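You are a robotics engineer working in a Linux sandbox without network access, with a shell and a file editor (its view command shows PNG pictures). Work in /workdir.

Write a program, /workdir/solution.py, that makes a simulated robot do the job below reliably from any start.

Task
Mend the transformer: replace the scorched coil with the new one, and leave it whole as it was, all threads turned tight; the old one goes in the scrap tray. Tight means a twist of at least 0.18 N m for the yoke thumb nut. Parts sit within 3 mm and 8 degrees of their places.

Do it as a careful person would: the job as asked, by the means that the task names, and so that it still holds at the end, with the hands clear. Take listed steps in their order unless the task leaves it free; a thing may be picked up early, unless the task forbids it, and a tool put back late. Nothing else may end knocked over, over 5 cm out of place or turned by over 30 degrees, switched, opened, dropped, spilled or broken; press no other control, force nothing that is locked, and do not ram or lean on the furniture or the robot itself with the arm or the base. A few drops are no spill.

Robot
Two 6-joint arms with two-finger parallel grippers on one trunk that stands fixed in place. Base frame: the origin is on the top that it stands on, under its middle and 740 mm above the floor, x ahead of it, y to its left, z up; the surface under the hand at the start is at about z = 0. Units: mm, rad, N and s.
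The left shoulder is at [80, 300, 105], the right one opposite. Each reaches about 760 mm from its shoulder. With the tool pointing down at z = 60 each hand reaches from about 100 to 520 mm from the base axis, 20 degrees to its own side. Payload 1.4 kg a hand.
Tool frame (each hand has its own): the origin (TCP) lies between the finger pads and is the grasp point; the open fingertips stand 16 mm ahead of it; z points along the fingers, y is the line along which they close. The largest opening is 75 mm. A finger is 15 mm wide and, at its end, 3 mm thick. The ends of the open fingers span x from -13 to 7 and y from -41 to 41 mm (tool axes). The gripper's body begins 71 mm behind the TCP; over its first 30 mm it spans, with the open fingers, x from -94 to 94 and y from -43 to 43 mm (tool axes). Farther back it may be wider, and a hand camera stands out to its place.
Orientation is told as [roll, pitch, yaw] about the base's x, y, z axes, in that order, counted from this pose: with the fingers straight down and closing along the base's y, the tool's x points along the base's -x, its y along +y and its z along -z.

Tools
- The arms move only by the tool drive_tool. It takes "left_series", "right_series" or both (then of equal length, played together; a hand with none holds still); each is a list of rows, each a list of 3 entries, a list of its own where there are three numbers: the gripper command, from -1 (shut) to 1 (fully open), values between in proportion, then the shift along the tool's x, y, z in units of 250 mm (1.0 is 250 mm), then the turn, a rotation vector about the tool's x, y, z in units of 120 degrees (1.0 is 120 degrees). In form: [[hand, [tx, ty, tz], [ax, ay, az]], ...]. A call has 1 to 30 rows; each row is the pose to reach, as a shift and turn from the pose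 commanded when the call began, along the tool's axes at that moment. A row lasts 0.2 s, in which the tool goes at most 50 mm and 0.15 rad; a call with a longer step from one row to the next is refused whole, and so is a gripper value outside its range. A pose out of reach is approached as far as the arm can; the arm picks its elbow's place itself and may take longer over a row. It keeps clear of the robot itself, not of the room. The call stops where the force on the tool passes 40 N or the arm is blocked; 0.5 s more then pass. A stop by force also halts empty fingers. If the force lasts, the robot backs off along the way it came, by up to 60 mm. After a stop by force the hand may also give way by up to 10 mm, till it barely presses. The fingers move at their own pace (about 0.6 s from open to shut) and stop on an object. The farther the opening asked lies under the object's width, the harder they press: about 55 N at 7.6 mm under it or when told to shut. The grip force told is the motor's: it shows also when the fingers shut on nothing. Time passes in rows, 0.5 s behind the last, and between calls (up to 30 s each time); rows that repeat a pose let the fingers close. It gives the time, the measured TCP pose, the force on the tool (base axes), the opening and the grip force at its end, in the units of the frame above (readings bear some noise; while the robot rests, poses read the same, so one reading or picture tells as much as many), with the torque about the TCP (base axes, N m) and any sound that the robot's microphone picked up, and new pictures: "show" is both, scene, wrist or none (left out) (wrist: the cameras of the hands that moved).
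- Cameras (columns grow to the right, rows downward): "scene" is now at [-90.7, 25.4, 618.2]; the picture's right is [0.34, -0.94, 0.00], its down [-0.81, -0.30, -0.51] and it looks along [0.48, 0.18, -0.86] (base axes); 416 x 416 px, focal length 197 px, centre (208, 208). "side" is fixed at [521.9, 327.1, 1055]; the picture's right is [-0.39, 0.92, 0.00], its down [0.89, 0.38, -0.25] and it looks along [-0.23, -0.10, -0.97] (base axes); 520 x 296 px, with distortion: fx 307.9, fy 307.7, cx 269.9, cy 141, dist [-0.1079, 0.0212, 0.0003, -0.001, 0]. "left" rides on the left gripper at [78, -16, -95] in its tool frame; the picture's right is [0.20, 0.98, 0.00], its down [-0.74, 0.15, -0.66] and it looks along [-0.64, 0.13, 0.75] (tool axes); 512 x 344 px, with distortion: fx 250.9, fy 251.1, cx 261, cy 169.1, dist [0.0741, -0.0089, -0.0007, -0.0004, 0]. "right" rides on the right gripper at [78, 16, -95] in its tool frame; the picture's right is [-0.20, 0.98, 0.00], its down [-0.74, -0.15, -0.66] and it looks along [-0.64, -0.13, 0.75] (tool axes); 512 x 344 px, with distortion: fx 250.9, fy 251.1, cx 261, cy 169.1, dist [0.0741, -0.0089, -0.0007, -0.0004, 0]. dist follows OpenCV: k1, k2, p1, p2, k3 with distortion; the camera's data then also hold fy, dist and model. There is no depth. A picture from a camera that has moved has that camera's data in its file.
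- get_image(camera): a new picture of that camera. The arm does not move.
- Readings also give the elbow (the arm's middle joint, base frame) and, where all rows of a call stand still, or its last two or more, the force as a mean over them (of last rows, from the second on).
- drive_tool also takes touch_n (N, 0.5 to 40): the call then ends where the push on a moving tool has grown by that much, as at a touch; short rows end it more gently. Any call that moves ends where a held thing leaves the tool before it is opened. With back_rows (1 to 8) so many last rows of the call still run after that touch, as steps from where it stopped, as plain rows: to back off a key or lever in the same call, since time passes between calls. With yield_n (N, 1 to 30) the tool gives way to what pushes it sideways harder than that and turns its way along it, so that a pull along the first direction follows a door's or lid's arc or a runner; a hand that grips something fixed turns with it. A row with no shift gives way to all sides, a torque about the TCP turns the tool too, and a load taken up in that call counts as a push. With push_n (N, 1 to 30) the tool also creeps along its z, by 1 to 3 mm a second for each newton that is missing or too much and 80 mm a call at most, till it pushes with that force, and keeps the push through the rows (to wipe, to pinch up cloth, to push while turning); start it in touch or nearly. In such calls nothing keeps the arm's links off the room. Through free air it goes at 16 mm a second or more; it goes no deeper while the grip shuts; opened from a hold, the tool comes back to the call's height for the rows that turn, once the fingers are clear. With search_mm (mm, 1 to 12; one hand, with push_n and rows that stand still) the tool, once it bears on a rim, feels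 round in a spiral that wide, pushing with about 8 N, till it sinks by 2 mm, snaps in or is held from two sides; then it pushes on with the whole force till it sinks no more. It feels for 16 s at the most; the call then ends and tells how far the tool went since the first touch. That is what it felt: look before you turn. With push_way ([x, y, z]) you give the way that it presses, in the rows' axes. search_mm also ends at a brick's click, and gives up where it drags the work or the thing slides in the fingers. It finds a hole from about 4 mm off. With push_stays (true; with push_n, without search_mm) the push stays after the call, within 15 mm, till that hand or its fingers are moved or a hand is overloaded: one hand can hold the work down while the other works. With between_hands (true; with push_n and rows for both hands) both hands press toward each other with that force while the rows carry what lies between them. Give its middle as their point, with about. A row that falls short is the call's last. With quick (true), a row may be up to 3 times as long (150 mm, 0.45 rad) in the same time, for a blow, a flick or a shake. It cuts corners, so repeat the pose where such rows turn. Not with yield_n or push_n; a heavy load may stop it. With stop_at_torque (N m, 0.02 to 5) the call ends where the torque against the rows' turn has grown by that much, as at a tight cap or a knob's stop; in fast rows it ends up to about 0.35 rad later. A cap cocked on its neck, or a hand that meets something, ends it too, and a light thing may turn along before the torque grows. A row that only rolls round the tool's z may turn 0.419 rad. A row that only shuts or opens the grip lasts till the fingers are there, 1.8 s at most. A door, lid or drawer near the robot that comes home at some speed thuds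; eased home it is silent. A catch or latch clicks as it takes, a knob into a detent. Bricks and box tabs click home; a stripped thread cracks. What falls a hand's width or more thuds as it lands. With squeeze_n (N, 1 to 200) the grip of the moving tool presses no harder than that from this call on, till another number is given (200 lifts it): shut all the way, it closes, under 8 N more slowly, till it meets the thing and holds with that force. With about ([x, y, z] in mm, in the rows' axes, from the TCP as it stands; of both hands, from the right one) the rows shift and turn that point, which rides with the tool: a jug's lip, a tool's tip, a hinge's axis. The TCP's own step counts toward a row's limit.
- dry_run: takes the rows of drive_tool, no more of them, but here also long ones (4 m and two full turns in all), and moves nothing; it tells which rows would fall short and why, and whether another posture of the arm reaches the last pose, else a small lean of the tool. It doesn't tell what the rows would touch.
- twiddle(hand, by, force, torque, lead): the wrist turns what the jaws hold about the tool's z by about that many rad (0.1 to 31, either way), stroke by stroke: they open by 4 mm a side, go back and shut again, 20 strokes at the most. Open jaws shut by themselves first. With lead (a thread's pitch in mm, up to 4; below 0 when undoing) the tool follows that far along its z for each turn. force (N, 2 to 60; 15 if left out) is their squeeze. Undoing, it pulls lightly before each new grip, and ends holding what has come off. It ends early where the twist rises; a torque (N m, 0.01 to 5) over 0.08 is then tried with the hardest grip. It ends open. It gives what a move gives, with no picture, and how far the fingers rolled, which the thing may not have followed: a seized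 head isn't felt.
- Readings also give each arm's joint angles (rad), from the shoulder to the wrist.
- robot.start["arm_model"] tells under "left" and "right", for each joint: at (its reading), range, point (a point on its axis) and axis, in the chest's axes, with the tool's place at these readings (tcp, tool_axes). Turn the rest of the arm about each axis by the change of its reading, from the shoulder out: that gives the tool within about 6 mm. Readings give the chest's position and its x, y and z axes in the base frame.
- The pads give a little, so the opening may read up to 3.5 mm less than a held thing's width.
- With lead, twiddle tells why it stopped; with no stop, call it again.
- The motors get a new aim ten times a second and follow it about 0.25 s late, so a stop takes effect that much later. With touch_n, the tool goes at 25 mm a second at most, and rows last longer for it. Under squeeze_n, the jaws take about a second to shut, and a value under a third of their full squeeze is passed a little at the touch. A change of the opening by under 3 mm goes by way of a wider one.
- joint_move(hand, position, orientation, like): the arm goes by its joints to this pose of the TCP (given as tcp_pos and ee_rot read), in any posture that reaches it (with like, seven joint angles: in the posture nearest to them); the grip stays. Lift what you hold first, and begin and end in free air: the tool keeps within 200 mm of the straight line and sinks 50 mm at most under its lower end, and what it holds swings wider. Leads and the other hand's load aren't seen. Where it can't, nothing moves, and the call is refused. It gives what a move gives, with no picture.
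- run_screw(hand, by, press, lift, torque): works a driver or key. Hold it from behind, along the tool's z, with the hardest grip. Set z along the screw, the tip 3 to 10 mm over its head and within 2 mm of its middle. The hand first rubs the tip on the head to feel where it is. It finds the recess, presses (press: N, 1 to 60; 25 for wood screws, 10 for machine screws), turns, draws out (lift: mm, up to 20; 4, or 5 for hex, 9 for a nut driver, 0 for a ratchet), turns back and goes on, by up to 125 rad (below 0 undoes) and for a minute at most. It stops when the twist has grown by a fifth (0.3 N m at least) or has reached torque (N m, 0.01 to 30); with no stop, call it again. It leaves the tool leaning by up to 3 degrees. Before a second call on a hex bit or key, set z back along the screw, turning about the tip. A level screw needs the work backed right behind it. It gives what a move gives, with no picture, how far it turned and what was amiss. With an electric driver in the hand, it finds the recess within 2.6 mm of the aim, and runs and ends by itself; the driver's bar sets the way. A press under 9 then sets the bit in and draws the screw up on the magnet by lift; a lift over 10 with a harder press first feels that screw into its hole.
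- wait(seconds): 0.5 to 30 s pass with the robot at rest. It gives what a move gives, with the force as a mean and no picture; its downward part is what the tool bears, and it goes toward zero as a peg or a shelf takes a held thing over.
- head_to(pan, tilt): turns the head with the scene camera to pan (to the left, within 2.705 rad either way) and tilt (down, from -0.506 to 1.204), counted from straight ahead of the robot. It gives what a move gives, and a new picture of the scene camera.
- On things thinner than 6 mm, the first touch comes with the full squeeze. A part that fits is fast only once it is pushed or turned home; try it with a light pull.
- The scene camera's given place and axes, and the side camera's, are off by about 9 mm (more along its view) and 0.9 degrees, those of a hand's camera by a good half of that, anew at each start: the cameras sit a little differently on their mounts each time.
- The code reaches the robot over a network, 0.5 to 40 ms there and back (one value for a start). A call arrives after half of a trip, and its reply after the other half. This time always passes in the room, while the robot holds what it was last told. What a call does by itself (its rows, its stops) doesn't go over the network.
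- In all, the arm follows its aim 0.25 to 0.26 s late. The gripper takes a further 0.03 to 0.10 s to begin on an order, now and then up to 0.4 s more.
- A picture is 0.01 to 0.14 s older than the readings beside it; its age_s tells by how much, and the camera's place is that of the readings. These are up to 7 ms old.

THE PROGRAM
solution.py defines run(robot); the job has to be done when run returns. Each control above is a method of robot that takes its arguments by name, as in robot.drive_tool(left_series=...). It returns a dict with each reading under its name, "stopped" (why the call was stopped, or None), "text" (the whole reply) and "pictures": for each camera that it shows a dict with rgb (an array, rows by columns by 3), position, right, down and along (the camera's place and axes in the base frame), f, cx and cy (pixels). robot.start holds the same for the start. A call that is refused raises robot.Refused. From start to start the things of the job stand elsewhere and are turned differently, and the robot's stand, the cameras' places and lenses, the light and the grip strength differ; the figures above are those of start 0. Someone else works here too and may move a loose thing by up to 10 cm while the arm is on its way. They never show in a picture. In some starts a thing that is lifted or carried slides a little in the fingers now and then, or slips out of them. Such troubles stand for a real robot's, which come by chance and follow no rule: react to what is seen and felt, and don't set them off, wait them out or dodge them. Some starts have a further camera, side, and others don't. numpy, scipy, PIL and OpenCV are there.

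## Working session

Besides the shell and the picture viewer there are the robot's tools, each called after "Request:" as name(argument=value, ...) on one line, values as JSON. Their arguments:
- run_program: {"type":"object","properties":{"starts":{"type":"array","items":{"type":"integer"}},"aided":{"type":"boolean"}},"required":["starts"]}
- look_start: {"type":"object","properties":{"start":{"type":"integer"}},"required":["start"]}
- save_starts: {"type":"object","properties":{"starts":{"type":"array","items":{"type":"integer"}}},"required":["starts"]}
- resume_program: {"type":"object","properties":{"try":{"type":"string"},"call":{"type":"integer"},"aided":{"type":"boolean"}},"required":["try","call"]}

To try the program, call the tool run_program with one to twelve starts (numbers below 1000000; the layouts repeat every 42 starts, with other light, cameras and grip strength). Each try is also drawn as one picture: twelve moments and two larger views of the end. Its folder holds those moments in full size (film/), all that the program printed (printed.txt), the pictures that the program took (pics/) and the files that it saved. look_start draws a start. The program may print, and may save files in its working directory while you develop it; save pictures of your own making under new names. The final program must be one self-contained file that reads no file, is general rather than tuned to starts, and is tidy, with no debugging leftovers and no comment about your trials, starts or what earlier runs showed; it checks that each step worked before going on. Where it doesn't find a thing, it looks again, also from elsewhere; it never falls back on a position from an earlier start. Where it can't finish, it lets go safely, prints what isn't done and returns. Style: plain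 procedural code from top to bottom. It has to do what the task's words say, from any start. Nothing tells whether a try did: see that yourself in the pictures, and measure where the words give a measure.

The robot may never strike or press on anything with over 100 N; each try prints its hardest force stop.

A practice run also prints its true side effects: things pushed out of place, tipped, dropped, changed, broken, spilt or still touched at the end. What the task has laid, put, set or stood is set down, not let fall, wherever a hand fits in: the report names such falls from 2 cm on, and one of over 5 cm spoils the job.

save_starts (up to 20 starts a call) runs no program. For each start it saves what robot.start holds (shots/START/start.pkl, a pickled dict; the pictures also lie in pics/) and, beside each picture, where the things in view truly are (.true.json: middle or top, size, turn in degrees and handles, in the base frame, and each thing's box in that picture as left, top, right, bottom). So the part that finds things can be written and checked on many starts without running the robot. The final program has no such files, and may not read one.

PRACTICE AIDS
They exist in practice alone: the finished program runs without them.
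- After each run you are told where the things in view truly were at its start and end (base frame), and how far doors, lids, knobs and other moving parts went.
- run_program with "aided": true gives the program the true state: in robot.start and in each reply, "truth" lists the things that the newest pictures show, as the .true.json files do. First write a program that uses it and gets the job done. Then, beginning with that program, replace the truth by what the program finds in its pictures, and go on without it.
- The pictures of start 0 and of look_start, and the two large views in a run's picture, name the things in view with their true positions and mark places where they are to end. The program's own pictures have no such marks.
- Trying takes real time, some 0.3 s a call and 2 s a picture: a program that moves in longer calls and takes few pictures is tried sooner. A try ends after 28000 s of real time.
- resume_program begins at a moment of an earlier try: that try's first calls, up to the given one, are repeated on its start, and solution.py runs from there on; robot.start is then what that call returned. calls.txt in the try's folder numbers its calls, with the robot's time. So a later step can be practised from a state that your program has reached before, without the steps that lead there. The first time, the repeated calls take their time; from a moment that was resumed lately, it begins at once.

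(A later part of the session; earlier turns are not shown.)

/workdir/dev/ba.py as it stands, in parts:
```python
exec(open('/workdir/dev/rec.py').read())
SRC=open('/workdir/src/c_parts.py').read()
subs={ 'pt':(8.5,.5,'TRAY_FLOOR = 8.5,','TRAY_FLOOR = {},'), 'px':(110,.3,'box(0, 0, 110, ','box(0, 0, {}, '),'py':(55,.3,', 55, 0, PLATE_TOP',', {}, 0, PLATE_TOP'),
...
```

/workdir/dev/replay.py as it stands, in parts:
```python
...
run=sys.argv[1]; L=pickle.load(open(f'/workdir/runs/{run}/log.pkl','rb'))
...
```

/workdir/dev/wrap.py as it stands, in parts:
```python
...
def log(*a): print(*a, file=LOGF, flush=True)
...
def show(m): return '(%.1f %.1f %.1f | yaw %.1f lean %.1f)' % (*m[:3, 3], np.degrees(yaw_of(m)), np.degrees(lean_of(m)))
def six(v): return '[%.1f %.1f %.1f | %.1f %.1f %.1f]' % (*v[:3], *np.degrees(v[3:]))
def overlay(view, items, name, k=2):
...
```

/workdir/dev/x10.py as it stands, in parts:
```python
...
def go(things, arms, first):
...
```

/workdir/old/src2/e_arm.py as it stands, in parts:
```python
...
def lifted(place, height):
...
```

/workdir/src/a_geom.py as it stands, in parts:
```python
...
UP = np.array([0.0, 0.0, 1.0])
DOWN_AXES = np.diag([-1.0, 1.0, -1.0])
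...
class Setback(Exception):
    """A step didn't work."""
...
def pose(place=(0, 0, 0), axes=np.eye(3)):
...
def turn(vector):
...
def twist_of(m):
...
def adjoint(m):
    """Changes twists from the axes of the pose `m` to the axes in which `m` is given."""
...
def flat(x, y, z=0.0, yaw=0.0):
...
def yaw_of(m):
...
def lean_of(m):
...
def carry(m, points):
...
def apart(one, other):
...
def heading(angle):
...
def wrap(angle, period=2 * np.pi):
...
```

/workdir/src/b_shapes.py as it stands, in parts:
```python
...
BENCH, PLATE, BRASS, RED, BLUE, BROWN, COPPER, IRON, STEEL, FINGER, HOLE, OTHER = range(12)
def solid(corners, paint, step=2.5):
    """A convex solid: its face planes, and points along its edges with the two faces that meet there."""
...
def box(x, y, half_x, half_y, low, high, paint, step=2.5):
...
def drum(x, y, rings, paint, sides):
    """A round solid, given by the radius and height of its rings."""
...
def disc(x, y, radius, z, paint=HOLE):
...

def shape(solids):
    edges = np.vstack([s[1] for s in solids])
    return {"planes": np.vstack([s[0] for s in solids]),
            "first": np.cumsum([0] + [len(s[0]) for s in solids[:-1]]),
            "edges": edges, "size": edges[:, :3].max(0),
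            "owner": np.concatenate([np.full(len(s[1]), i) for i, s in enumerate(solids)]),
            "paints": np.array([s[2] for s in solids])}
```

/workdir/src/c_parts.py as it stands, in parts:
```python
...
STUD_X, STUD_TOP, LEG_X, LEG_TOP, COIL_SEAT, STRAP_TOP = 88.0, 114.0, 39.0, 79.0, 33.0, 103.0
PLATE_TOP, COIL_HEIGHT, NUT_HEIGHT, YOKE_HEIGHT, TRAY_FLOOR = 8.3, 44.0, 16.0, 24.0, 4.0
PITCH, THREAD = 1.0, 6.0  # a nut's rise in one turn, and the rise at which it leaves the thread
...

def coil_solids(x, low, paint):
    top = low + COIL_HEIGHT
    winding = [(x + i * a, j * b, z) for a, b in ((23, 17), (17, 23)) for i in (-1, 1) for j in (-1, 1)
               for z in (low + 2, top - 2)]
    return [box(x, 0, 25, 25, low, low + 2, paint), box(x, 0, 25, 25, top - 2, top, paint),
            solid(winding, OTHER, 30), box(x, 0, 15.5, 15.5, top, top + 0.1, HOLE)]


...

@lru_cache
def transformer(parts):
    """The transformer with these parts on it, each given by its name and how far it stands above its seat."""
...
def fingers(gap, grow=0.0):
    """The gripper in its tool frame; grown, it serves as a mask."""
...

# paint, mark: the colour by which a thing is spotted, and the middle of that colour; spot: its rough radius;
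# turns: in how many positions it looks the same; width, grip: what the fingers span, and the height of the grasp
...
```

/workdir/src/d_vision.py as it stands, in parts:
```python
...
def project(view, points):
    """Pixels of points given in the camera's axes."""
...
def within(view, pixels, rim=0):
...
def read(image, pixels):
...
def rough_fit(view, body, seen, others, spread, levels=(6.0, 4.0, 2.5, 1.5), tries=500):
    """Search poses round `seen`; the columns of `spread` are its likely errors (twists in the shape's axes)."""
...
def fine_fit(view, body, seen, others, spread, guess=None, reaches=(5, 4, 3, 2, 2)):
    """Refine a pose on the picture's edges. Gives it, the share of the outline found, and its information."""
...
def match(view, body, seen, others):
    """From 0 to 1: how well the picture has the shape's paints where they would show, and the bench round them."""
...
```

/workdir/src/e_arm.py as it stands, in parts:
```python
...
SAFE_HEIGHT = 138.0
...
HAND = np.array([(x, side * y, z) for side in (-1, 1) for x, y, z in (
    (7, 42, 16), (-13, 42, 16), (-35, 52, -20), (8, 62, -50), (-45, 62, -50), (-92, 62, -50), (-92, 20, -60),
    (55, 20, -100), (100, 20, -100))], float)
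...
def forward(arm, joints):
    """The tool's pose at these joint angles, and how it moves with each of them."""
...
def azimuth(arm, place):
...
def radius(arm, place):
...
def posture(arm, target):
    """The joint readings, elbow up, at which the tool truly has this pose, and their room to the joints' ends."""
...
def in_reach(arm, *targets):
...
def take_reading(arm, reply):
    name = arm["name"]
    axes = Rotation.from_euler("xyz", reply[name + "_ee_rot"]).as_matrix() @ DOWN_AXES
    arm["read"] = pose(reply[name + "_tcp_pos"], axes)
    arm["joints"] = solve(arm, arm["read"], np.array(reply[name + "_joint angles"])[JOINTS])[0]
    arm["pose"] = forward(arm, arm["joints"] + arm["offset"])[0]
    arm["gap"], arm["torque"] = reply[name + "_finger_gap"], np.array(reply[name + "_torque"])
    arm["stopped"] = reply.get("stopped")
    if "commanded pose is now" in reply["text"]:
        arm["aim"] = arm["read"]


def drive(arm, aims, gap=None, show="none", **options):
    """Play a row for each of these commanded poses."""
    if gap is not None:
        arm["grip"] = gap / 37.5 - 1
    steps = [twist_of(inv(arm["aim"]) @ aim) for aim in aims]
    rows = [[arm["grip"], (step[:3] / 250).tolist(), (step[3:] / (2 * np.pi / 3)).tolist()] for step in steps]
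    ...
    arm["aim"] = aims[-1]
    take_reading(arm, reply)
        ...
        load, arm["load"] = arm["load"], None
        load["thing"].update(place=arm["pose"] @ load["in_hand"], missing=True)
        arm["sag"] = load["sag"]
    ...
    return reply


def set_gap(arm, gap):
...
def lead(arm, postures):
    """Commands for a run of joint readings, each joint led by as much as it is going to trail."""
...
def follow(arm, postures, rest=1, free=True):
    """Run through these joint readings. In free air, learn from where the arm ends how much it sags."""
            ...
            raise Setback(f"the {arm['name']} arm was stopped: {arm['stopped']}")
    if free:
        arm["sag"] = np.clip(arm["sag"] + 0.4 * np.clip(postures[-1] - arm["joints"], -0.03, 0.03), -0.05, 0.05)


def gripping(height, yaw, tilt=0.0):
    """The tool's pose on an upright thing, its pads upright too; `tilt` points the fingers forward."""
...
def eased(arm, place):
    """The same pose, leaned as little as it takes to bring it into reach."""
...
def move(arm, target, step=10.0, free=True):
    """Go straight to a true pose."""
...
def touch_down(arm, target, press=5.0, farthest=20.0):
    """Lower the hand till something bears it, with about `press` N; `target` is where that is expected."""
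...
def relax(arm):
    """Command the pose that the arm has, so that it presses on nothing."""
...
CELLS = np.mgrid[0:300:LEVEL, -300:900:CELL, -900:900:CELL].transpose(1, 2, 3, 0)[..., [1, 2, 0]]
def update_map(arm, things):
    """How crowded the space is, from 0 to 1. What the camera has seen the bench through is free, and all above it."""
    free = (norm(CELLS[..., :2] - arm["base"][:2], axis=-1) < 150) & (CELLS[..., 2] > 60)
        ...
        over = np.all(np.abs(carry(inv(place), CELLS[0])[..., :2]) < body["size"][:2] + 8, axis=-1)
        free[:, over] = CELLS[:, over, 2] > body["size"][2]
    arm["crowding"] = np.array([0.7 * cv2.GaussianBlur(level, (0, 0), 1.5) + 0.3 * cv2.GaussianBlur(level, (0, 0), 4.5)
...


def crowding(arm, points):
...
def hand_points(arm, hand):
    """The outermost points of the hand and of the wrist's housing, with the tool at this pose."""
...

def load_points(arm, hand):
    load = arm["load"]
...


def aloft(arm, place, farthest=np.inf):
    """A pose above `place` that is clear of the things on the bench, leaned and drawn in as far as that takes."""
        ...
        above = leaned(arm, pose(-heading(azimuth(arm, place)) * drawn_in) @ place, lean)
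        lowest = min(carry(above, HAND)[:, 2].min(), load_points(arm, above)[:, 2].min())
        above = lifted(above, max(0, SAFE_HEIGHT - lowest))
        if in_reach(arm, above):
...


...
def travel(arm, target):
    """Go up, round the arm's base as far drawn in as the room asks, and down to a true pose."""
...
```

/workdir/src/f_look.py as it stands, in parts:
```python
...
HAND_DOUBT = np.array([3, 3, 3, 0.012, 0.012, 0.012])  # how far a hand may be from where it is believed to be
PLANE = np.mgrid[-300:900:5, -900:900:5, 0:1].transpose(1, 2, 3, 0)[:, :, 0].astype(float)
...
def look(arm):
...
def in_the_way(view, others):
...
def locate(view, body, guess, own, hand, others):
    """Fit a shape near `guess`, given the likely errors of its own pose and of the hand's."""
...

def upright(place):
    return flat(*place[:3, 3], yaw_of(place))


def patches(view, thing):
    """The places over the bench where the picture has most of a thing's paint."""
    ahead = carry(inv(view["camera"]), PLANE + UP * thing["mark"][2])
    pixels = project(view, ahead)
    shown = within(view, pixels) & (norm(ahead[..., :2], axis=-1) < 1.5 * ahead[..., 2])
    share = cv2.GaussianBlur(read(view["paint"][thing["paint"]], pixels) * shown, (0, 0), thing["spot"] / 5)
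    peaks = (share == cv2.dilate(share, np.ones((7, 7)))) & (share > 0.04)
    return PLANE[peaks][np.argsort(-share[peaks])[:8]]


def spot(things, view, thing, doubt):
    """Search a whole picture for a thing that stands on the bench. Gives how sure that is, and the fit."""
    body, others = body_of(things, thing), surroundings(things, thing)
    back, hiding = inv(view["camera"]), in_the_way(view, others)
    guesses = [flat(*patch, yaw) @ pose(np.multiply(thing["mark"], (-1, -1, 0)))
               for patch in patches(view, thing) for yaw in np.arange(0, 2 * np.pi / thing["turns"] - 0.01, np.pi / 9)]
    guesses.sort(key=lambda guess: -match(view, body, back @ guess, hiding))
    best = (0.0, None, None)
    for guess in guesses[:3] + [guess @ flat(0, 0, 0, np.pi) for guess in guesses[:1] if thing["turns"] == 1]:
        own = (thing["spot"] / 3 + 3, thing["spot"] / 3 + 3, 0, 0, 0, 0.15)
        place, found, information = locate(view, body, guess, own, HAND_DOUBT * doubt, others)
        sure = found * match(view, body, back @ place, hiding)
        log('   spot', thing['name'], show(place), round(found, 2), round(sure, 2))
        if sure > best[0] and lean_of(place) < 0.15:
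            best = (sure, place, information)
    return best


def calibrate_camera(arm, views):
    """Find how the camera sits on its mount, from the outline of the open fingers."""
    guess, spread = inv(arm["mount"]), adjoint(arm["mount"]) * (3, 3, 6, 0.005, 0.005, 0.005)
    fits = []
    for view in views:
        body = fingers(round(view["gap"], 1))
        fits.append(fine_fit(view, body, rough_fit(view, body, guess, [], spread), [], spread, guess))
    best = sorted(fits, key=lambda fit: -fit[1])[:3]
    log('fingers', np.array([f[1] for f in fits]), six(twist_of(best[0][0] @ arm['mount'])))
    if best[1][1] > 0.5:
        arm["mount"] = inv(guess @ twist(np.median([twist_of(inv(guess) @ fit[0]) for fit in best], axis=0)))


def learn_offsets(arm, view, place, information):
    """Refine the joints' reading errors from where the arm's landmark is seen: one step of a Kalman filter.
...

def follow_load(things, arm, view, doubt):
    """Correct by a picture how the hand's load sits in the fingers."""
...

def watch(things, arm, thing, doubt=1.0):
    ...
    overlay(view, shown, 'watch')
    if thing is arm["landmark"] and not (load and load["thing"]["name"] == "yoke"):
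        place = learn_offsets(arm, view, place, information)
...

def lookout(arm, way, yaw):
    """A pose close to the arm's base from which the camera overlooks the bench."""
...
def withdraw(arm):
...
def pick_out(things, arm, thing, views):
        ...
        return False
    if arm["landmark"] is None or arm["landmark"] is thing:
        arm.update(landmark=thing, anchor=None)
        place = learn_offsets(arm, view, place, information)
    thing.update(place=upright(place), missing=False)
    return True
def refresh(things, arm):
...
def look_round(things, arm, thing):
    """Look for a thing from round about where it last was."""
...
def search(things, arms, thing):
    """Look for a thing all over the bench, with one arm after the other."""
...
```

View /workdir/dev/m.png

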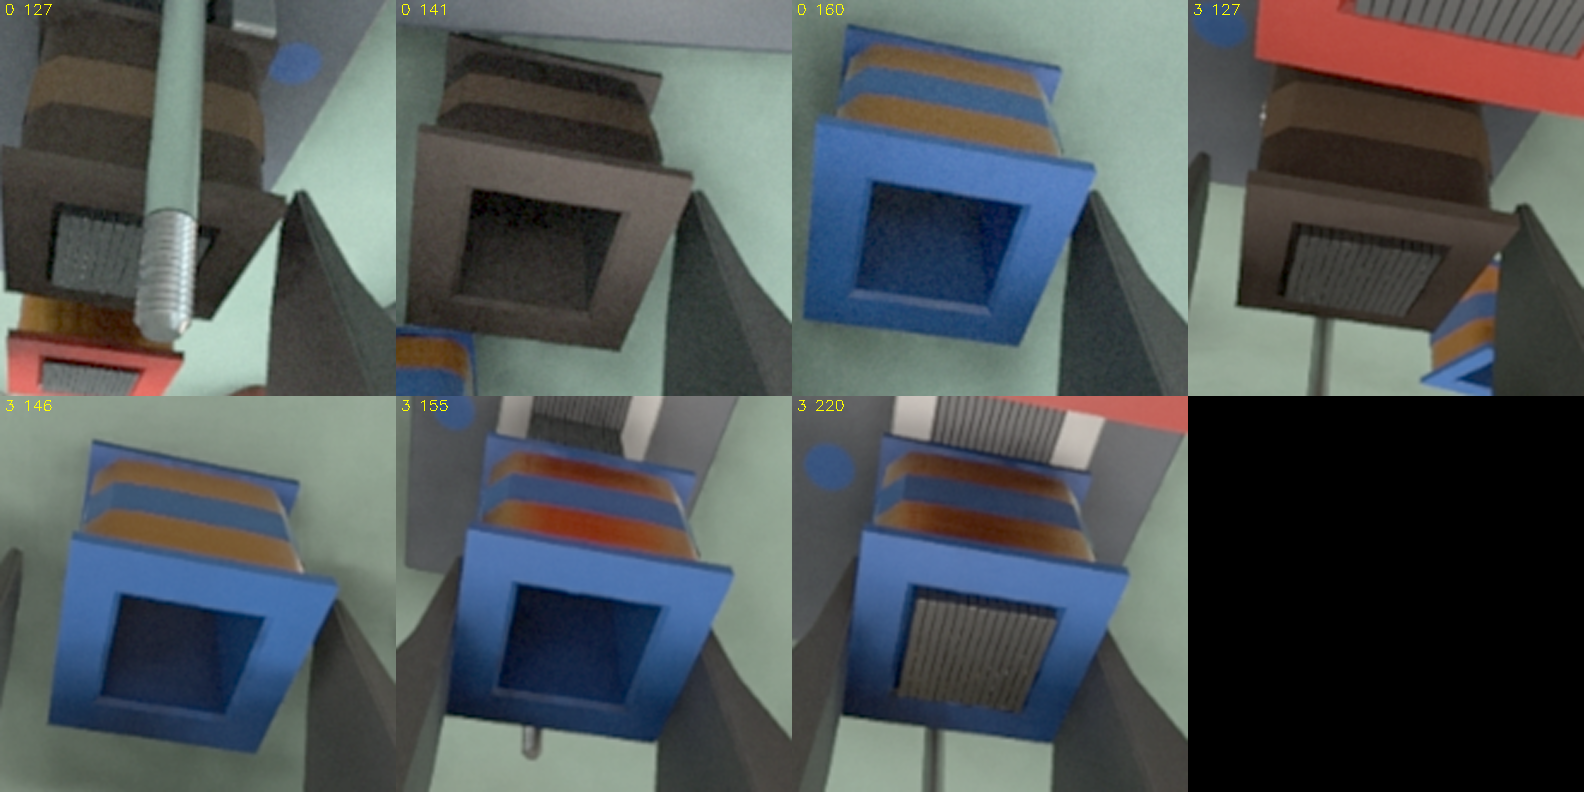

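```bash
cd /workdir && mkdir -p old/src3 && cp src/* old/src3/ && python3 - <<'E'
s=open('src/b_shapes.py').read()
s=s.replace('''def shape(solids):''','''def moved(solids, m):
    axes = m[:3, :3]
    return [(np.c_[planes[:, :3] @ axes.T, planes[:, 3] - planes[:, :3] @ axes.T @ m[:3, 3]],
             np.c_[carry(m, edges[:, :3]), edges[:, 3:] @ np.kron(np.eye(3), axes.T)], paint)
            for planes, edges, paint in solids]


def shape(solids):''')
s=s.rstrip('\n')+'''


def lowest(body, place):
    return carry(place, body["edges"][:, :3])[:, 2].min()


def clearance(bodies, points):
    """About how far each point is from the nearest of these shapes, given with their places."""
    least = np.full(len(points), np.inf)
    for body, place in bodies:
        heights = body["planes"][:, :3] @ carry(inv(place), points).T + body["planes"][:, 3:]
        least = np.minimum(least, np.maximum.reduceat(heights, body["first"]).min(0))
    return least
'''
open('src/b_shapes.py','w').write(s)

s=open('src/c_parts.py').read()
a=s.index('def coil_solids'); b=s.index('@lru_cache\ndef fingers'); c=s.index('# paint, mark:')
s=s[:a]+'''def coil_solids(paint):
    top = COIL_HEIGHT
    winding = [(i * a, j * b, z) for a, b in ((23, 17), (17, 23)) for i in (-1, 1) for j in (-1, 1)
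               for z in (2, top - 2)]
    return [box(0, 0, 25, 25, 0, 2, paint), box(0, 0, 25, 25, top - 2, top, paint), solid(winding, OTHER, 30),
            box(0, 0, 15.5, 15.5, top, top + 0.1, HOLE), box(0, 0, 15.5, 15.5, -0.1, 0, HOLE)]


def nut_solids():
    head = [(12.3, 4.5), (13, 5.2), (13, NUT_HEIGHT - 0.7), (12.3, NUT_HEIGHT)]
    return [drum(0, 0, head, BRASS, 24), drum(0, 0, [(7, 0), (7, 4.5)], BRASS, 12),
            disc(0, 0, 3.3, NUT_HEIGHT), disc(0, 0, 3.3, -0.1)]


def yoke_solids():
    top = YOKE_HEIGHT
    return [box(0, 0, 100, 11.9, top - 0.4, top, STEEL), box(0, 0, 100, 11.9, top - 4, top - 0.4, OTHER, 30),
            box(0, 0, 53.2, 14, 0, top - 4, IRON), disc(-30, 0, 1.4, top), disc(30, 0, 1.4, top)]


def tray_solids():
    return ([box(0, 0, 75, 60, 0, TRAY_FLOOR, RED)] + [box(x, 0, 2.5, 60, 0, 40, RED) for x in (-72.5, 72.5)]
            + [box(0, y, 75, 2.5, 0, 40, RED) for y in (-57.5, 57.5)])


def core_solids():
    solids = [box(0, 0, 109.3, 54.8, 0, PLATE_TOP, PLATE, 3.5), box(0, 0, 58, 25, PLATE_TOP, COIL_SEAT, OTHER, 30)]
    for side, paint in ((-1, RED), (1, BLUE)):
        solids += [disc(side * LEG_X, -40, 7, PLATE_TOP, paint),
                   drum(side * STUD_X, 0, [(3, PLATE_TOP), (3, STUD_TOP)], OTHER, 8),
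                   box(side * LEG_X, 0, 13.8, 13.8, COIL_SEAT, LEG_TOP, IRON)]
    return solids + moved(coil_solids(RED), pose((-LEG_X, 0, COIL_SEAT)))


'''+s[b:c]+'''# paints, mark, spot: the colours by which a thing is spotted, their middle and their rough radius; turns: in how
# many positions it looks the same; rests: the rolls about its x at which it may lie after a fall; width, grip: what
# the fingers span, and the height of the grasp point; middle: the height about which it is gripped when it lies
# askew; seat: its place on the transformer; entry: how far above that it meets the leg or the studs.
COIL = {"mark": (0, 0, 38), "spot": 18, "turns": 4, "rests": (0, np.pi / 2), "width": 50, "grip": 36, "middle": 22,
        "seat": pose((LEG_X, 0, COIL_SEAT)), "entry": LEG_TOP - COIL_SEAT}
NUT = {"solids": nut_solids(), "paints": [BRASS], "mark": (0, 0, 13), "spot": 9, "turns": 12,
       "rests": (0, 0.7, np.pi / 2, np.pi), "width": 26, "grip": 20, "middle": 10,
       "thread": THREAD, "entry": STUD_TOP - STRAP_TOP - THREAD}
THINGS = {"transformer": {"solids": core_solids(), "paints": [RED], "mark": (-LEG_X, 0, 60), "spot": 18, "turns": 1},
          "tray": {"solids": tray_solids(), "paints": [RED], "mark": (0, 0, 20), "spot": 40, "turns": 2},
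          "first nut": {**NUT, "seat": pose((STUD_X, 0, STRAP_TOP))},
          "second nut": {**NUT, "seat": pose((-STUD_X, 0, STRAP_TOP))},
          "yoke": {"solids": yoke_solids(), "paints": [STEEL, IRON], "mark": (0, 0, 20), "spot": 35, "turns": 2,
                   "rests": (0, np.pi / 2, np.pi), "width": 28, "grip": 21, "middle": 12,
                   "seat": pose((0, 0, LEG_TOP)), "entry": STUD_TOP - STRAP_TOP + 4},
          "old coil": {**COIL, "solids": coil_solids(BROWN), "paints": [BROWN]},
          "new coil": {**COIL, "solids": coil_solids(BLUE), "paints": [BLUE]}}


def make_things():
    """The things of the job. A part has a "place" of its own, or a "rise" and a "play" on the transformer."""
    things = {name: {**thing, "name": name, "body": shape(thing["solids"]), "place": None, "missing": False,
                     "fallen": False, "rise": None, "play": np.eye(4)} for name, thing in THINGS.items()}
    for name in ("first nut", "second nut", "yoke", "old coil"):
        things[name]["rise"] = 0.0
    return things


def mounted(thing):
    return thing["rise"] is not None


def on_core(part):
    return part["seat"] @ lifted(part["play"], part["rise"])


def body_of(things, thing, without=None):
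    """A thing's shape; the transformer's includes the parts that are on it."""
    if thing["name"] != "transformer":
        return thing["body"]
    solids = thing["solids"] + [one for part in things.values() if mounted(part) and part is not without
                                for one in moved(part["solids"], on_core(part))]
    return shape([one for one in solids if one[2] != HOLE])


def place_of(things, thing):
    return things["transformer"]["place"] @ on_core(thing) if mounted(thing) else thing["place"]


def surroundings(things, without=None):
    """The shapes and places of the things that are known to stand on the bench."""
    return [(body_of(things, thing, without), thing["place"]) for thing in things.values()
            if thing["place"] is not None and not thing["missing"] and thing is not without]


def rolled(part, roll):
    """Turns a part about the line along its x through its middle."""
    return pose(UP * part["middle"], turn((roll, 0, 0))) @ pose(-UP * part["middle"])


def lying(part, roll):
    """A part's pose when it lies on the bench at this roll, its middle over the origin."""
    return lifted(rolled(part, roll), -lowest(part["body"], rolled(part, roll)))


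def turnings(place, count):
    return [place @ flat(0, 0, 0, 2 * np.pi * k / count) for k in range(count)]


def settled(thing, place):
    """A seen pose, levelled unless the thing lies askew; then the one that looks the same and has its x most level."""
    if thing["turns"] == 4 and lean_of(place) > np.pi / 2:
        place = place @ rolled(thing, np.pi)
    if not thing["fallen"] or lean_of(place) < 0.08:
        return flat(*place[:3, 3], yaw_of(place))
    return min(turnings(place, 180 if "thread" in thing else thing["turns"]), key=lambda turned: abs(turned[2, 0]))
'''
open('src/c_parts.py','w').write(s)

s=open('src/e_arm.py').read()
s=s.replace('''load["thing"].update(place=arm["pose"] @ load["in_hand"], missing=True)''','''load["thing"].update(place=arm["pose"] @ load["in_hand"], missing=True, fallen=True)''')
s=s.replace('''arm["gap"], arm["torque"] = reply[name + "_finger_gap"], np.array(reply[name + "_torque"])
    arm["stopped"] = reply.get("stopped")''','''arm["force"], arm["torque"] = np.array(reply[name + "_contact_force"]), np.array(reply[name + "_torque"])
    arm["gap"], arm["stopped"] = reply[name + "_finger_gap"], reply.get("stopped")''')
s=s.replace('''    if free:
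        arm["sag"] =''','''    if free and norm(arm["force"]) > 15 and norm((forward(arm, postures[-1])[0] - arm["read"])[:3, 3]) > 10:
        raise Setback(f"the {arm['name']} arm has met something")
    if free:
        arm["sag"] =''')
s=s.replace('''    """How crowded the space is, from 0 to 1. What the camera has seen the bench through is free, and all above it."""''','''    """How crowded the space is with unknown things, from 0 to 1. What the camera has seen the bench through is
    free, and so is all above it."""''')
s=s.replace('''        free[:, over] = CELLS[:, over, 2] > body["size"][2]''','''        free[:, over] = True''')
s=s.replace('''        lowest = min(carry(above, HAND)[:, 2].min(), load_points(arm, above)[:, 2].min())
        above = lifted(above, max(0, SAFE_HEIGHT - lowest))''','''        above = lifted(above, max(0, SAFE_HEIGHT - underside(arm, above)))''')
a=s.index('def load_points'); b=s.index('def aloft')
s=s[:a]+'''def underside(arm, hand):
    """The height of the lowest point of the hand and its load."""
    load, low = arm["load"], carry(hand, HAND)[:, 2].min()
    return min(low, lowest(load["thing"]["body"], hand @ load["in_hand"])) if load else low


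'''+s[b:]
open('src/e_arm.py','w').write(s)

s=open('src/f_look.py').read()
a=s.index('def upright'); b=s.index('def calibrate_camera')
s=s[:a]+'''def patches(view, thing):
    """The places over the bench where the picture has most of a thing's paints."""
    ahead = carry(inv(view["camera"]), PLANE + UP * thing["mark"][2])
    pixels = project(view, ahead)
    shown = within(view, pixels) & (norm(ahead[..., :2], axis=-1) < 1.5 * ahead[..., 2])
    share = cv2.GaussianBlur(read(view["paint"][thing["paints"]].sum(0), pixels) * shown, (0, 0), thing["spot"] / 5)
    peaks = (share == cv2.dilate(share, np.ones((7, 7)))) & (share > 0.04)
    return PLANE[peaks][np.argsort(-share[peaks])[:8]]


def floors(things, view, thing, patch):
    """Where a thing may lie that shows at this patch: on the bench or, after a fall, on top of the transformer."""
    camera, core = view["camera"][:3, 3], things["transformer"]
    places = [patch + (camera - patch - UP * thing["mark"][2]) * height / (camera[2] - thing["mark"][2])
              for height in ((COIL_SEAT, LEG_TOP, STRAP_TOP) if thing["fallen"] else ())]
    return [patch] + [place for place in places if np.all(np.abs(carry(inv(core["place"]), place)[:2]) < (100, 35))]


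def spot(things, view, thing, doubt):
    """Search a whole picture for a thing. Gives how sure that is, and the fit."""
    body, others = body_of(things, thing), surroundings(things, thing)
    back, hiding = inv(view["camera"]), in_the_way(view, others)
    twins = [place_of(things, twin) for twin in things.values() if twin is not thing
             and twin["solids"] is thing["solids"] and not twin["missing"]]
    places = [place for patch in patches(view, thing) for place in floors(things, view, thing, patch)]
    own = np.r_[[thing["spot"] / 3 + 3] * 2, (5, 0.15, 0.15) if thing["fallen"] else (0, 0, 0), 0.15]
    best = (0.0, None, None)
    for roll in thing["rests"] if thing["fallen"] else [0]:
        rest = lying(thing, roll) if roll else pose(np.multiply(thing["mark"], (-1, -1, 0)))
        yaws = np.arange(0, 2 * np.pi / (1 if 0 < roll < 3 else thing["turns"]) - 0.01, np.pi / 9)
        guesses = sorted((flat(*place, yaw) @ rest for place in places for yaw in yaws),
                         key=lambda guess: -match(view, body, back @ guess, hiding))
        for guess in guesses[:3] + [guess @ flat(0, 0, 0, np.pi) for guess in guesses[:1] if thing["turns"] == 1]:
            place, found, information = locate(view, body, guess, own, HAND_DOUBT * doubt, others)
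            sure = found * match(view, body, back @ place, hiding)
            log('   spot', thing['name'], round(roll, 1), show(place), round(found, 2), round(sure, 2))
            plausible = lowest(body, place) > -6 * doubt and (thing["fallen"] or lean_of(place) < 0.15)
            if sure > best[0] and plausible and all(apart(place, twin) > 18 for twin in twins):
                best = (sure, place, information)
    return best


'''+s[b:]
a=s.index('def follow_load'); b=s.index('def lookout')
s=s[:a]+'''def follow_load(things, arm, view):
    """Correct by a picture how the hand's load sits in the fingers, in which it may slide and swivel."""
    load, others = arm["load"], in_the_way(view, surroundings(things))
    body, first, last = load["thing"]["body"], inv(arm["mount"]) @ load["seized"], inv(arm["mount"]) @ load["in_hand"]
    spread = adjoint(inv(load["seized"])) * (1.2, 0.7, 4, 0.012, 0.05, 0.012)
    seen, found, _ = fine_fit(view, body, rough_fit(view, body, last, others, spread), others, spread, first)
    log('  load', round(found, 2), 'slid', six(twist_of(arm['mount'] @ seen @ inv(load["seized"]))))
    if found > 0.45:
        load["in_hand"] = arm["mount"] @ seen


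def watch(things, arm, thing, doubt=1.0):
    """Take a picture, and correct by it the place of this thing and how the hand's load sits in the fingers."""
    view, load = look(arm), arm["load"]
    thing = things["transformer"] if mounted(thing) else thing
    body, others = body_of(things, thing), surroundings(things, thing)
    held = [(load["thing"]["body"], arm["pose"] @ load["in_hand"])] if load else []
    swivel = 0.5 / body["size"][0]
    own = np.r_[1, 1, (1, swivel, swivel) if thing["fallen"] else (0, 0, 0), swivel] * doubt ** 2
    place, found, information = locate(view, body, thing["place"], own, HAND_DOUBT * doubt, others + held)
    log('  watch', thing['name'], round(found, 2), show(place), arm['offset'] * 1000)
    shown = [(body, place)]
    if found < 0.52:
        overlay(view, shown, 'lost')
        thing["missing"] = True
        raise Setback(f"the {thing['name']} isn't where it was")
    thing["place"] = place
    if load:
        follow_load(things, arm, view)
        shown.append((load['thing']['body'], arm["pose"] @ load["in_hand"]))
        log('     on thing', six(twist_of(inv(place) @ arm["pose"] @ load["in_hand"])))
    overlay(view, shown, 'watch')
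    if thing is arm["landmark"] and not (load and load["thing"]["name"] == "yoke"):
        place = learn_offsets(arm, view, place, information)
    thing["place"] = place if thing["name"] == "transformer" else settled(thing, place)
    return view


def seen_on_seat(things, view, part, rise):
    """Where a part shows on the transformer, counted from its seat; None if it isn't seated at about this rise."""
    seat = things["transformer"]["place"] @ part["seat"]
    place, found, _ = locate(view, part["body"], lifted(seat, rise), (1.5, 1.5, 2.5, 0.02, 0.02, 0.03),
                             np.zeros(6), surroundings(things, part))
    on = inv(seat) @ place
    log('  on seat', part['name'], round(found, 2), six(twist_of(on)))
    seated = found > 0.5 and norm(on[:2, 3]) < 3 and abs(on[2, 3] - rise) < 3 and lean_of(on) < 0.07
    return on if seated else None


def note_seated(things, arm, part, doubt):
    """Look whether a loose part is on its leg or its studs, and note it there if so."""
    rise = part.get("thread", 0.0)
    on = seen_on_seat(things, watch(things, arm, things["transformer"], doubt), part, rise)
    if on is not None:
        play = flat(on[0, 3], on[1, 3], 0, yaw_of(on)) if part["turns"] == 4 else np.eye(4)
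        part.update(place=None, rise=rise, play=play, missing=False, fallen=False)
    return on is not None


'''+s[b:]
s=s.replace('''    thing.update(place=upright(place), missing=False)''','''    thing.update(place=settled(thing, place), missing=False)''')
s=s.replace('''    if arm["landmark"] is None or arm["landmark"] is thing:''','''    if arm["landmark"] in (None, thing["name"]) and not thing["fallen"]:''').replace('arm.update(landmark=thing, anchor=None)','arm.update(landmark=thing["name"], anchor=None)')
s=s.replace('''if thing is arm["landmark"] and not''','''if thing["name"] == arm["landmark"] and not thing["fallen"] and not''')
open('src/f_look.py','w').write(s)
E
cat > src/g_plan.py <<'E'


# ---------------------------------------------------------------- choosing grips and places

def opening(part):
    return min(75, part["width"] + 22)


def scraping(room, hand, gap):
    """How close the fingers and the rest of the hand come to the bench and the things on it."""
    cost = 0.0
    for points, margin in ((fingers(gap)["edges"][::6, :3], 3.5), (HAND[HAND[:, 2] < -40], 8.0)):
        points = carry(hand, points)
        cost += np.clip(1 - np.minimum(clearance(room, points), points[:, 2]) / margin, 0, 3).sum() * margin / 4
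    return cost


def awkwardness(arm, room, part, hand, rise):
    """How cramped and how far out of reach a pose of the hand is, together with the one `rise` above it."""
    return sum(crowding(arm, hand_points(arm, place)) + scraping(room, place, opening(part))
               + 100 * max(0, 0.045 - posture(arm, place)[1]) for place in (hand, lifted(hand, rise)))


def goals(things, arm, part, where):
    """The poses in which a part may end on the transformer or in the tray."""
    if where == "transformer":
        return turnings(things[where]["place"] @ lifted(part["seat"], part.get("thread", 0)), part["turns"])
    tray = things[where]["place"]
    return turnings(pose(UP * TRAY_FLOOR - heading(azimuth(arm, tray)) * 10) @ tray, 12)


def best_goal(things, arm, part, where, grasp):
    """The handiest of those poses with this grasp, and its cost. All else being equal, the part isn't turned."""
    room, rise = surroundings(things, part), part["entry"] + 6 if where == "transformer" else 10
    return min(((awkwardness(arm, room, part, goal @ grasp, rise) + 0.3 * (k > 0), goal)
                for k, goal in enumerate(goals(things, arm, part, where))), key=lambda choice: choice[0])


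def askew(arm, hand):
    return abs(wrap(yaw_of(hand[:3, :3] @ DOWN_AXES) - azimuth(arm, hand)))


def plan_grasp(things, arm, part, where):
    """The tool's pose on a part that suits both its present place and the one it is to go to."""
    place, room, choices = place_of(things, part), surroundings(things, part), []
    for tilt in np.arange(-0.3, 0.85 if where == "bench" and not mounted(part) else 0.45, 0.1):
        later = 0 if where == "bench" else best_goal(things, arm, part, where, gripping(part["grip"], 0, tilt))[0]
        for grasp in [turned @ gripping(part["grip"], 0, tilt) for turned in turnings(np.eye(4), part["turns"])]:
            now = awkwardness(arm, room, part, place @ grasp, part["entry"] + 6 if mounted(part) else 25)
            choices.append((now + later + 4 * abs(tilt) + 0.15 * askew(arm, place @ grasp), grasp))
    cost, grasp = min(choices, key=lambda choice: choice[0])
    log('grasp', part['name'], where, round(cost, 2), 'yaw', round(yaw_of(grasp[:3, :3] @ DOWN_AXES), 2), 'tilt', round(np.arccos(-grasp[2, 2]), 2))
    return grasp


def plan_righting(things, arm, part):
    """For a part that has toppled: a grasp, and the roll nearest to upright at which it can then be set down."""
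    place, room, choices = part["place"], surroundings(things, part), []
    roll = np.arctan2(place[2, 1], place[2, 2])
    long = part["body"]["size"][0] > 35
    for side in np.arange(0, 2 * np.pi - 0.01, np.pi / 2 if long else 0.1):
        for yaw in (0, np.pi) if long else (-np.pi / 2, np.pi / 2):
            grasp = rolled(part, side) @ gripping(part["grip"] + 6 * long, yaw)
            slant = np.arccos(np.clip(-(place @ grasp)[2, 2], -1, 1))
            if slant > 0.9:
                continue
            now = awkwardness(arm, room, part, place @ grasp, 25) + slant + 0.15 * askew(arm, place @ grasp)
            for left in np.linspace(0, roll, 25):
                hand = lying(part, left) @ grasp
                if hand[2, 2] < -0.5 and scraping([], hand, part["width"] + 4) < 0.3:
                    choices.append((now + 6 * max(0, abs(left) - 0.2), grasp, left))
                    break
    if not choices:
        raise Setback(f"the {part['name']} lies so that it can't be gripped")
    cost, grasp, left = min(choices, key=lambda choice: choice[0])
    log('righting', part['name'], round(cost, 2), 'roll', round(roll, 2), '->', round(left, 2), 'hand', show(place @ grasp @ pose(axes=DOWN_AXES)))
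    return grasp, left


def free_place(things, arm, user):
    """A free place on the bench for the arm's load, from which the arm `user` can take it again."""
    load, room = arm["load"], surroundings(things)
    part, rest = load["thing"], lying(load["thing"], load["roll"])
    half_x, half_y = part["body"]["size"][:2] + 12
    foot = np.array([(x, y, 5) for x in np.linspace(-half_x, half_x, 2 + int(half_x / 15)) for y in (-half_y, half_y)])
    grasp, choices = rest @ load["grasp"], []
    for reach in range(170, 400, 20):
        for way in np.arange(-1.7, 1.7, 0.08):
            middle = pose(user["base"] + heading(way) * reach)
            later = crowding(user, hand_points(user, middle @ gripping(part["grip"], way))) if user is not arm else 0
            for yaw in (-1.6, -1.1, -0.55, 0, 0.55, 1.1, 1.6):
                place = middle @ flat(0, 0, 0, azimuth(arm, middle) + yaw - yaw_of(grasp[:3, :3] @ DOWN_AXES))
                hand, feet = hand_points(arm, place @ grasp), carry(place, foot)
                cost = (crowding(arm, hand) + 2 * crowding(user, feet) + later + 0.15 * abs(yaw)
                        + np.sum(np.clip(1 - clearance(room, np.vstack([hand, feet])) / 45, 0, 2) ** 2)
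                        + apart(place, things["transformer"]["place"]) / 1500
                        + max(0, radius(arm, place) - 300) / 200 + max(0, reach - 300) / 200)
                choices.append((cost, place))
    choices.sort(key=lambda choice: choice[0])
    for cost, place in choices[:600]:
        if in_reach(arm, place @ grasp, lifted(place @ grasp, 25)) and not behind_trunk(user, place):
            log('free place', part['name'], round(cost, 2), show(place))
            return place @ rest
    raise Setback(f"there is no free place for the {part['name']}")


def behind_trunk(arm, place):
    """Whether the arm would come close to the robot's trunk in reaching for this place."""
    return min(norm(point) for point in np.linspace(arm["base"][:2], place[:2, 3], 30)) < 105


def plan_strokes(things, arm, nut):
    """The least tilt of the hand that gives long strokes on a nut, and the yaws between which they run."""
    place = things["transformer"]["place"] @ lifted(nut["seat"], THREAD + nut["entry"] + 3)
    best = (0.0, 0.0, 0.0)
    for tilt in np.arange(0, 0.56, 0.08):
        low = None
        for yaw in azimuth(arm, place) - yaw_of(place) + np.linspace(-1.85, 1.85, 21):
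            if in_reach(arm, place @ gripping(nut["grip"], yaw, tilt)):
                low = yaw if low is None else low
                best = max(best, (tilt, low, yaw), key=lambda strokes: round(strokes[2] - strokes[1], 2))
            else:
                low = None
        if best[2] - best[1] > 2.5:
            break
    log('strokes', np.array(best), 'radius', round(radius(arm, place)))
    if best[2] - best[1] < 0.7:
        raise Setback(f"the {nut['name']} is out of reach")
    return best
E
cat > src/h_work.py <<'E'


# ---------------------------------------------------------------- turning the nuts

TIGHT = 0.35  # the twist to which a nut is turned, N m as read, the wrist's friction included


def approach(things, arm, part, grasp):
    """Bring the open fingers round a part, looking at it on the way."""
    planned = place_of(things, part)
    hand, arm["grip"] = planned @ grasp, opening(part) / 37.5 - 1
    travel(arm, aloft(arm, hand @ pose(-UP * np.clip(SAFE_HEIGHT - hand[2, 3], 0, 130))))
    for height, doubt in ((part["body"]["size"][2] + 24 - part["grip"] + 8 * part["fallen"], 2.5), (0, 1), (0, 1)):
        watch(things, arm, part, doubt)
        if apart(place_of(things, part), planned) > 40:
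            raise Setback(f"the {part['name']} has been moved")
        alike = turnings(place_of(things, part), 180 if "thread" in part and part["fallen"] else part["turns"])
        place = max(alike, key=lambda turned: turned[:3, 0] @ planned[:3, 0])
        if not mounted(part):
            part["place"] = place
        move(arm, lifted(place @ grasp, height))


def check_grip(arm, part):
    if not -5.5 < arm["gap"] - part["width"] < 3:
        raise Setback(f"the fingers have missed the {part['name']}")


def stroke(things, arm, nut, yaws, rises, tilt, gap, spin=0.37, **options):
    """Set the fingers to `gap`, then turn the hand about a nut's stud."""
    seat = things["transformer"]["place"] @ nut["seat"]
    count = max(1, int(np.ceil(abs(yaws[1] - yaws[0]) / spin)))
    postures = [posture(arm, eased(arm, seat @ gripping(nut["grip"] + rise, yaw, tilt)))[0]
                for yaw, rise in np.linspace(*zip(yaws, rises), count + 1)[1:]]
    drive(arm, [arm["aim"]] + lead(arm, postures), gap, quick=True, **options)
    if arm["stopped"] and "stop_at_torque" not in options:
        raise Setback(f"the {nut['name']} doesn't turn: {arm['stopped']}")
    if gap == 0:
        check_grip(arm, nut)


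def comes_free(things, arm, nut, grasp):
    """Pull lightly at the nut in the fingers, and tell whether it comes along."""
    hand, height = place_of(things, nut) @ grasp, arm["pose"][2, 3]
    move(arm, lifted(hand, 8), 4, free=False)
    log('  pull', round(arm["pose"][2, 3] - height, 1))
    if arm["pose"][2, 3] - height > 4:
        return True
    move(arm, hand, 4, free=False)
    return False


def unscrew(things, arm, nut):
    """Turn a nut off its thread. Gives the grasp in which the fingers then hold it."""
    tilt, low, high = plan_strokes(things, arm, nut)
    approach(things, arm, nut, gripping(nut["grip"], low, tilt))
    gain, grasp = (high - low) / (2 * np.pi) * PITCH, gripping(nut["grip"], high, tilt)
    for count in range(int(2 * THREAD / gain)):
        rises = (nut["rise"], min(nut["rise"] + gain, THREAD))
        stroke(things, arm, nut, (low, high), rises, tilt, 0)
        nut["rise"] = rises[1]
        if nut["rise"] == THREAD and comes_free(things, arm, nut, grasp):
            return grasp
        if count % 4 == 0:
            watch(things, arm, nut)
        stroke(things, arm, nut, (high, low), (nut["rise"],) * 2, tilt, 42)
    raise Setback(f"the {nut['name']} doesn't come off")


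def follow_nut(things, arm, nut):
    """Look at a nut that is being turned down, and note it if it has stayed higher than was reckoned."""
    view = watch(things, arm, nut)
    on = seen_on_seat(things, view, nut, nut["rise"])
    on = seen_on_seat(things, view, nut, THREAD) if on is None else on
    if on is not None and on[2, 3] > nut["rise"] + 1.8:
        nut["rise"] = min(THREAD, on[2, 3] - 0.5)


def turn_tight(things, arm, nut, yaw, tilt):
    """Turn a seated nut on in small steps till the twist is reached. Tells whether it was."""
    watch(things, arm, nut)
    move(arm, place_of(things, nut) @ gripping(nut["grip"], yaw, tilt))
    set_gap(arm, 0)
    check_grip(arm, nut)
    twists = [0.0]
    for step in range(16):
        stroke(things, arm, nut, (yaw, yaw - 0.035 * (step + 1)), (nut["rise"],) * 2, tilt, None, 1.0)
        twists.append(arm["torque"][2])
        if np.mean(twists[-2:]) > TIGHT:
            log('TIGHT', np.array(twists))
            return True
    log('NOT TIGHT', np.array(twists))
    stroke(things, arm, nut, (yaw - 0.56, yaw), (nut["rise"],) * 2, tilt, 42)
    return False


def tighten(things, arm, nut):
    """Turn a nut down its stud and tight."""
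    tilt, low, high = plan_strokes(things, arm, nut)
    approach(things, arm, nut, gripping(nut["grip"], high, tilt))
    gain = (high - low) / (2 * np.pi) * PITCH
    for count in range(int(2 * THREAD / gain)):
        press = 3 if nut["rise"] > THREAD - PITCH else 0
        rises = (nut["rise"] - press, max(0, nut["rise"] - gain) - press)
        spin = 0.37 if nut["rise"] - gain > PITCH else 0.135
        stroke(things, arm, nut, (high, low), rises, tilt, 0, spin, stop_at_torque=0.25)
        stopped, yaw = arm["stopped"], low
        if stopped:
            hand, midway = inv(place_of(things, nut)) @ arm["pose"], (low + high) / 2
            yaw = midway + wrap(yaw_of(hand[:3, :3] @ DOWN_AXES) - midway)
            relax(arm)
        nut["rise"] = max(0, nut["rise"] - gain * (high - yaw) / (high - low))
        if count % 4 == 3 or stopped:
            follow_nut(things, arm, nut)
        if stopped and nut["rise"] > 2.5:
            stroke(things, arm, nut, (yaw, high), (nut["rise"],) * 2, tilt, 0)
            continue
        stroke(things, arm, nut, (yaw, high), (nut["rise"],) * 2, tilt, 42)
        if stopped and turn_tight(things, arm, nut, high, tilt):
            nut["rise"] = 0.0
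            relax(arm)
            set_gap(arm, 45)
            move(arm, lifted(arm["pose"], 22), free=False)
            return
    raise Setback(f"the {nut['name']} doesn't get tight")


# ---------------------------------------------------------------- taking and putting

def toppled(part):
    return not mounted(part) and lean_of(part["place"]) > 0.35


def pick_up(things, arm, part, where):
    """Take a part from the bench or off the transformer, in a grasp that suits `where` it is to go."""
    roll, miss = 0.0, np.zeros(3)
    if mounted(part) and "thread" in part:
        grasp = unscrew(things, arm, part)
    else:
        grasp, roll = plan_righting(things, arm, part) if toppled(part) else (plan_grasp(things, arm, part, where), 0)
        approach(things, arm, part, grasp)
        set_gap(arm, 0)
        check_grip(arm, part)
        miss = (inv(arm["pose"]) @ place_of(things, part) @ grasp)[:3, 3] * (1, 0, 1)
    place, seized = place_of(things, part), pose(miss) @ inv(grasp)
    rise = part["entry"] + 12 if mounted(part) else 25 if off_core(things, part) else STUD_TOP + 10 - place[2, 3]
    arm["load"] = {"thing": part, "where": where, "grasp": grasp, "roll": roll, "seized": seized, "in_hand": seized,
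                   "sag": arm["sag"]}
    part.update(place=None, rise=None, fallen=False)
    move(arm, lifted(place @ grasp, rise), 5, free=False)
    update_map(arm, things)


def let_go(arm):
    """Open the fingers round a load that stands on something, and draw them clear of it."""
    load, arm["load"] = arm["load"], None
    part, arm["sag"] = load["thing"], load["sag"]
    part.update(place=arm["pose"] @ load["in_hand"], missing=True, fallen=True)
    relax(arm)
    set_gap(arm, part["width"] + (10 if load["roll"] else 18))
    way = -arm["pose"][:3, 2] if load["roll"] else UP
    move(arm, pose(way * (part["body"]["size"][2] + 26 - part["grip"])) @ arm["pose"], free=False)


def set_down(things, arm, user):
    """Set the load down in the tray, or on a free place of the bench from which the arm `user` can take it."""
    load, tray = arm["load"], things["tray"]
    part, grasp = load["thing"], load["grasp"]
    if load["where"] == "tray":
        travel(arm, aloft(arm, best_goal(things, arm, part, "tray", grasp)[1] @ grasp))
        watch(things, arm, tray, 2.5)
        place = best_goal(things, arm, part, "tray", grasp)[1]
    else:
        place = free_place(things, arm, user)
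        travel(arm, aloft(arm, place @ grasp))
        follow_load(things, arm, look(arm))
    hand = eased(arm, place @ inv(load["in_hand"]))
    hand = lifted(hand, lowest(part["body"], place) - lowest(part["body"], hand @ load["in_hand"]))
    travel(arm, lifted(hand, 60))
    move(arm, lifted(hand, 20))
    touch_down(arm, hand)
    log('set down', part['name'], show(arm["pose"] @ load["in_hand"]), round(arm["pose"][2, 3] - hand[2, 3], 1))
    let_go(arm)
    if not load["roll"]:
        part.update(missing=False, fallen=False, place=flat(*part["place"][:3, 3], yaw_of(part["place"])))
        try:
            watch(things, arm, part, 1.5)
        finally:
            part["fallen"] = part["missing"]


def feel_round(arm, middle, reach, start):
    """Rub the load to and fro through the tool pose `middle`, each time in a new direction."""
    shifts = [heading(start + phase / 4) * reach * np.sin(phase) for phase in np.linspace(0, 4 * np.pi, 29)[1:]]
    follow(arm, [posture(arm, eased(arm, pose(shift) @ middle))[0] for shift in shifts], free=False)


def fit_on(things, arm):
    """Put the load on its leg or its studs."""
    load, core = arm["load"], things["transformer"]
    part, entry = load["thing"], load["thing"]["entry"]
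    seat = inv(core["place"]) @ best_goal(things, arm, part, "transformer", load["grasp"])[1]
    ends = np.outer((-1, 1), part["body"]["size"] * (1, 0, 0))

    def hand(height):
        return core["place"] @ lifted(seat, height) @ inv(load["in_hand"])

    def seen():
        """How far the load is beside its seat, and how far its higher end is above it."""
        watch(things, arm, core)
        on = inv(core["place"] @ seat) @ arm["pose"] @ load["in_hand"]
        return norm(on[:2, 3]), carry(on, ends)[:, 2].max()

    travel(arm, aloft(arm, hand(0)))
    watch(things, arm, core, 2.5)
    for attempt in range(3):
        for height in (entry + 13, entry + 7):
            move(arm, hand(height))
            watch(things, arm, core)
        middle = hand(0)
        move(arm, hand(entry - 6), 2.5, free=False)
        middle[2, 3], (beside, above) = arm["pose"][2, 3], seen()
        for k, start in enumerate((0, 0.4, 0.2, 0.6)):
            if above < entry - 2.5:
                break
            log('FEEL', k)
            feel_round(arm, lifted(middle, -3 - k), 3.5 + k, start + attempt)
            beside, above = seen()
        if above < entry - 2.5 and beside < 3.5:
            touch_down(arm, hand(0))
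            if seen()[1] < 3:
                let_go(arm)
                if note_seated(things, arm, part, 1):
                    return
                raise Setback(f"the {part['name']} hasn't stayed on its seat")
        move(arm, lifted(arm["pose"], entry + 7 - above), 5, free=False)
    raise Setback(f"the {part['name']} doesn't go on")


# ---------------------------------------------------------------- the job

def off_core(things, part):
    """Whether a part lies well clear of the transformer."""
    if mounted(part):
        return False
    points = carry(inv(things["transformer"]["place"]) @ part["place"], part["body"]["edges"][:, :3])
    return bool(np.all(np.any(np.abs(points[:, :2]) > things["transformer"]["body"]["size"][:2] + 8, axis=1)))


def is_at(things, part, where):
    if where == "transformer" or mounted(part):
        return where == "transformer" and mounted(part)
    if where == "bench":
        return off_core(things, part)
    middle = carry(inv(things["tray"]["place"]) @ part["place"], UP * part["middle"])
    return bool(np.all(np.abs(middle) < (55, 40, 40)))


def find_again(things, arms, thing):
    """Find a thing that isn't where it was, if that is so."""
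    if not thing["missing"]:
        return
    if thing["fallen"]:
        arm, seat = arms[0], things["transformer"]["place"] @ thing["seat"]
        if apart(thing["place"], seat) < 50:
            travel(arm, aloft(arm, flat(*seat[:3, 3]) @ gripping(thing["grip"], azimuth(arm, seat))))
            if note_seated(things, arm, thing, 2.5):
                return
    arm = min(arms, key=lambda arm: radius(arm, thing["place"]) - 200 * (arm is arms[0]))
    if not look_round(things, arm, thing):
        withdraw(arm)
        search(things, arms, thing)


def take(things, arms, part, where):
    """Pick a part up. One that lies awkwardly is first put in a handy place, by the arm that is nearer to it."""
    arm = arms[0]
    far = not mounted(part) and (radius(arm, part["place"]) > 420 or behind_trunk(arm, part["place"]))
    if far:
        arm = min(arms, key=lambda arm: radius(arm, part["place"]))
    if arm is not arms[0]:
        withdraw(arms[0])
        if arm["landmark"] != part["name"]:
            search(things, [arm], part)
    refresh(things, arm)
    pick_up(things, arm, part, "bench" if far or toppled(part) else where)


def bring(things, arms, name, where):
    """Bring a part to the bench, the tray or the transformer."""
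    part = things[name]
    for _ in range(8):
        if not any(arm["load"] for arm in arms):
            find_again(things, arms, part)
            if is_at(things, part, where):
                return
            take(things, arms, part, where)
        arm = arms[0] if arms[0]["load"] else arms[1]
        if arm["load"]["where"] == "transformer":
            fit_on(things, arm)
        else:
            set_down(things, arm, arms[0])
        if arm is not arms[0]:
            withdraw(arm)
        update_map(arms[0], things)
    raise Setback(f"the {name} doesn't get to the {where}")


def screw_down(things, arms, name):
    bring(things, arms, name, "transformer")
    tighten(things, arms[0], things[name])


def back_off(arms):
    """After a setback: empty fingers open, and a hand that is low rises."""
    for arm in arms:
        if arm["views"]:
            relax(arm)
            if not arm["load"]:
                set_gap(arm, max(arm["gap"] + 18, 45))
            rise = SAFE_HEIGHT - underside(arm, arm["pose"])
            if rise > 10:
                move(arm, lifted(arm["pose"], min(60, rise)), free=False)


def persist(things, arms, step, *what):
    """Do a step, trying it again after a setback."""
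    for attempt in range(8):
        try:
            if attempt:
                back_off(arms)
                find_again(things, arms, things["transformer"])
                find_again(things, arms, things["tray"])
            log('STEP', step.__name__, what)
            return step(things, arms, *what)
        except Setback as setback:
            print(f"Setback: {setback}.")
            log('SETBACK', setback)
    raise Setback("it went wrong again and again")


STEPS = [(survey,), (bring, "first nut", "bench"), (bring, "second nut", "bench"), (bring, "yoke", "bench"),
         (bring, "old coil", "tray"), (bring, "new coil", "transformer"), (bring, "yoke", "transformer"),
         (screw_down, "first nut"), (screw_down, "second nut")]
E
sed -n '/^def save/,$p' dev/wrap.py | head -3
```

```text
def save(things, arms, k):
    keep = [(a.pop('robot'), [v.pop('paint') for v in a['views']]) for a in arms]
    sol = {n: t.pop('solids') for n, t in things.items() if 'solids' in t}
```

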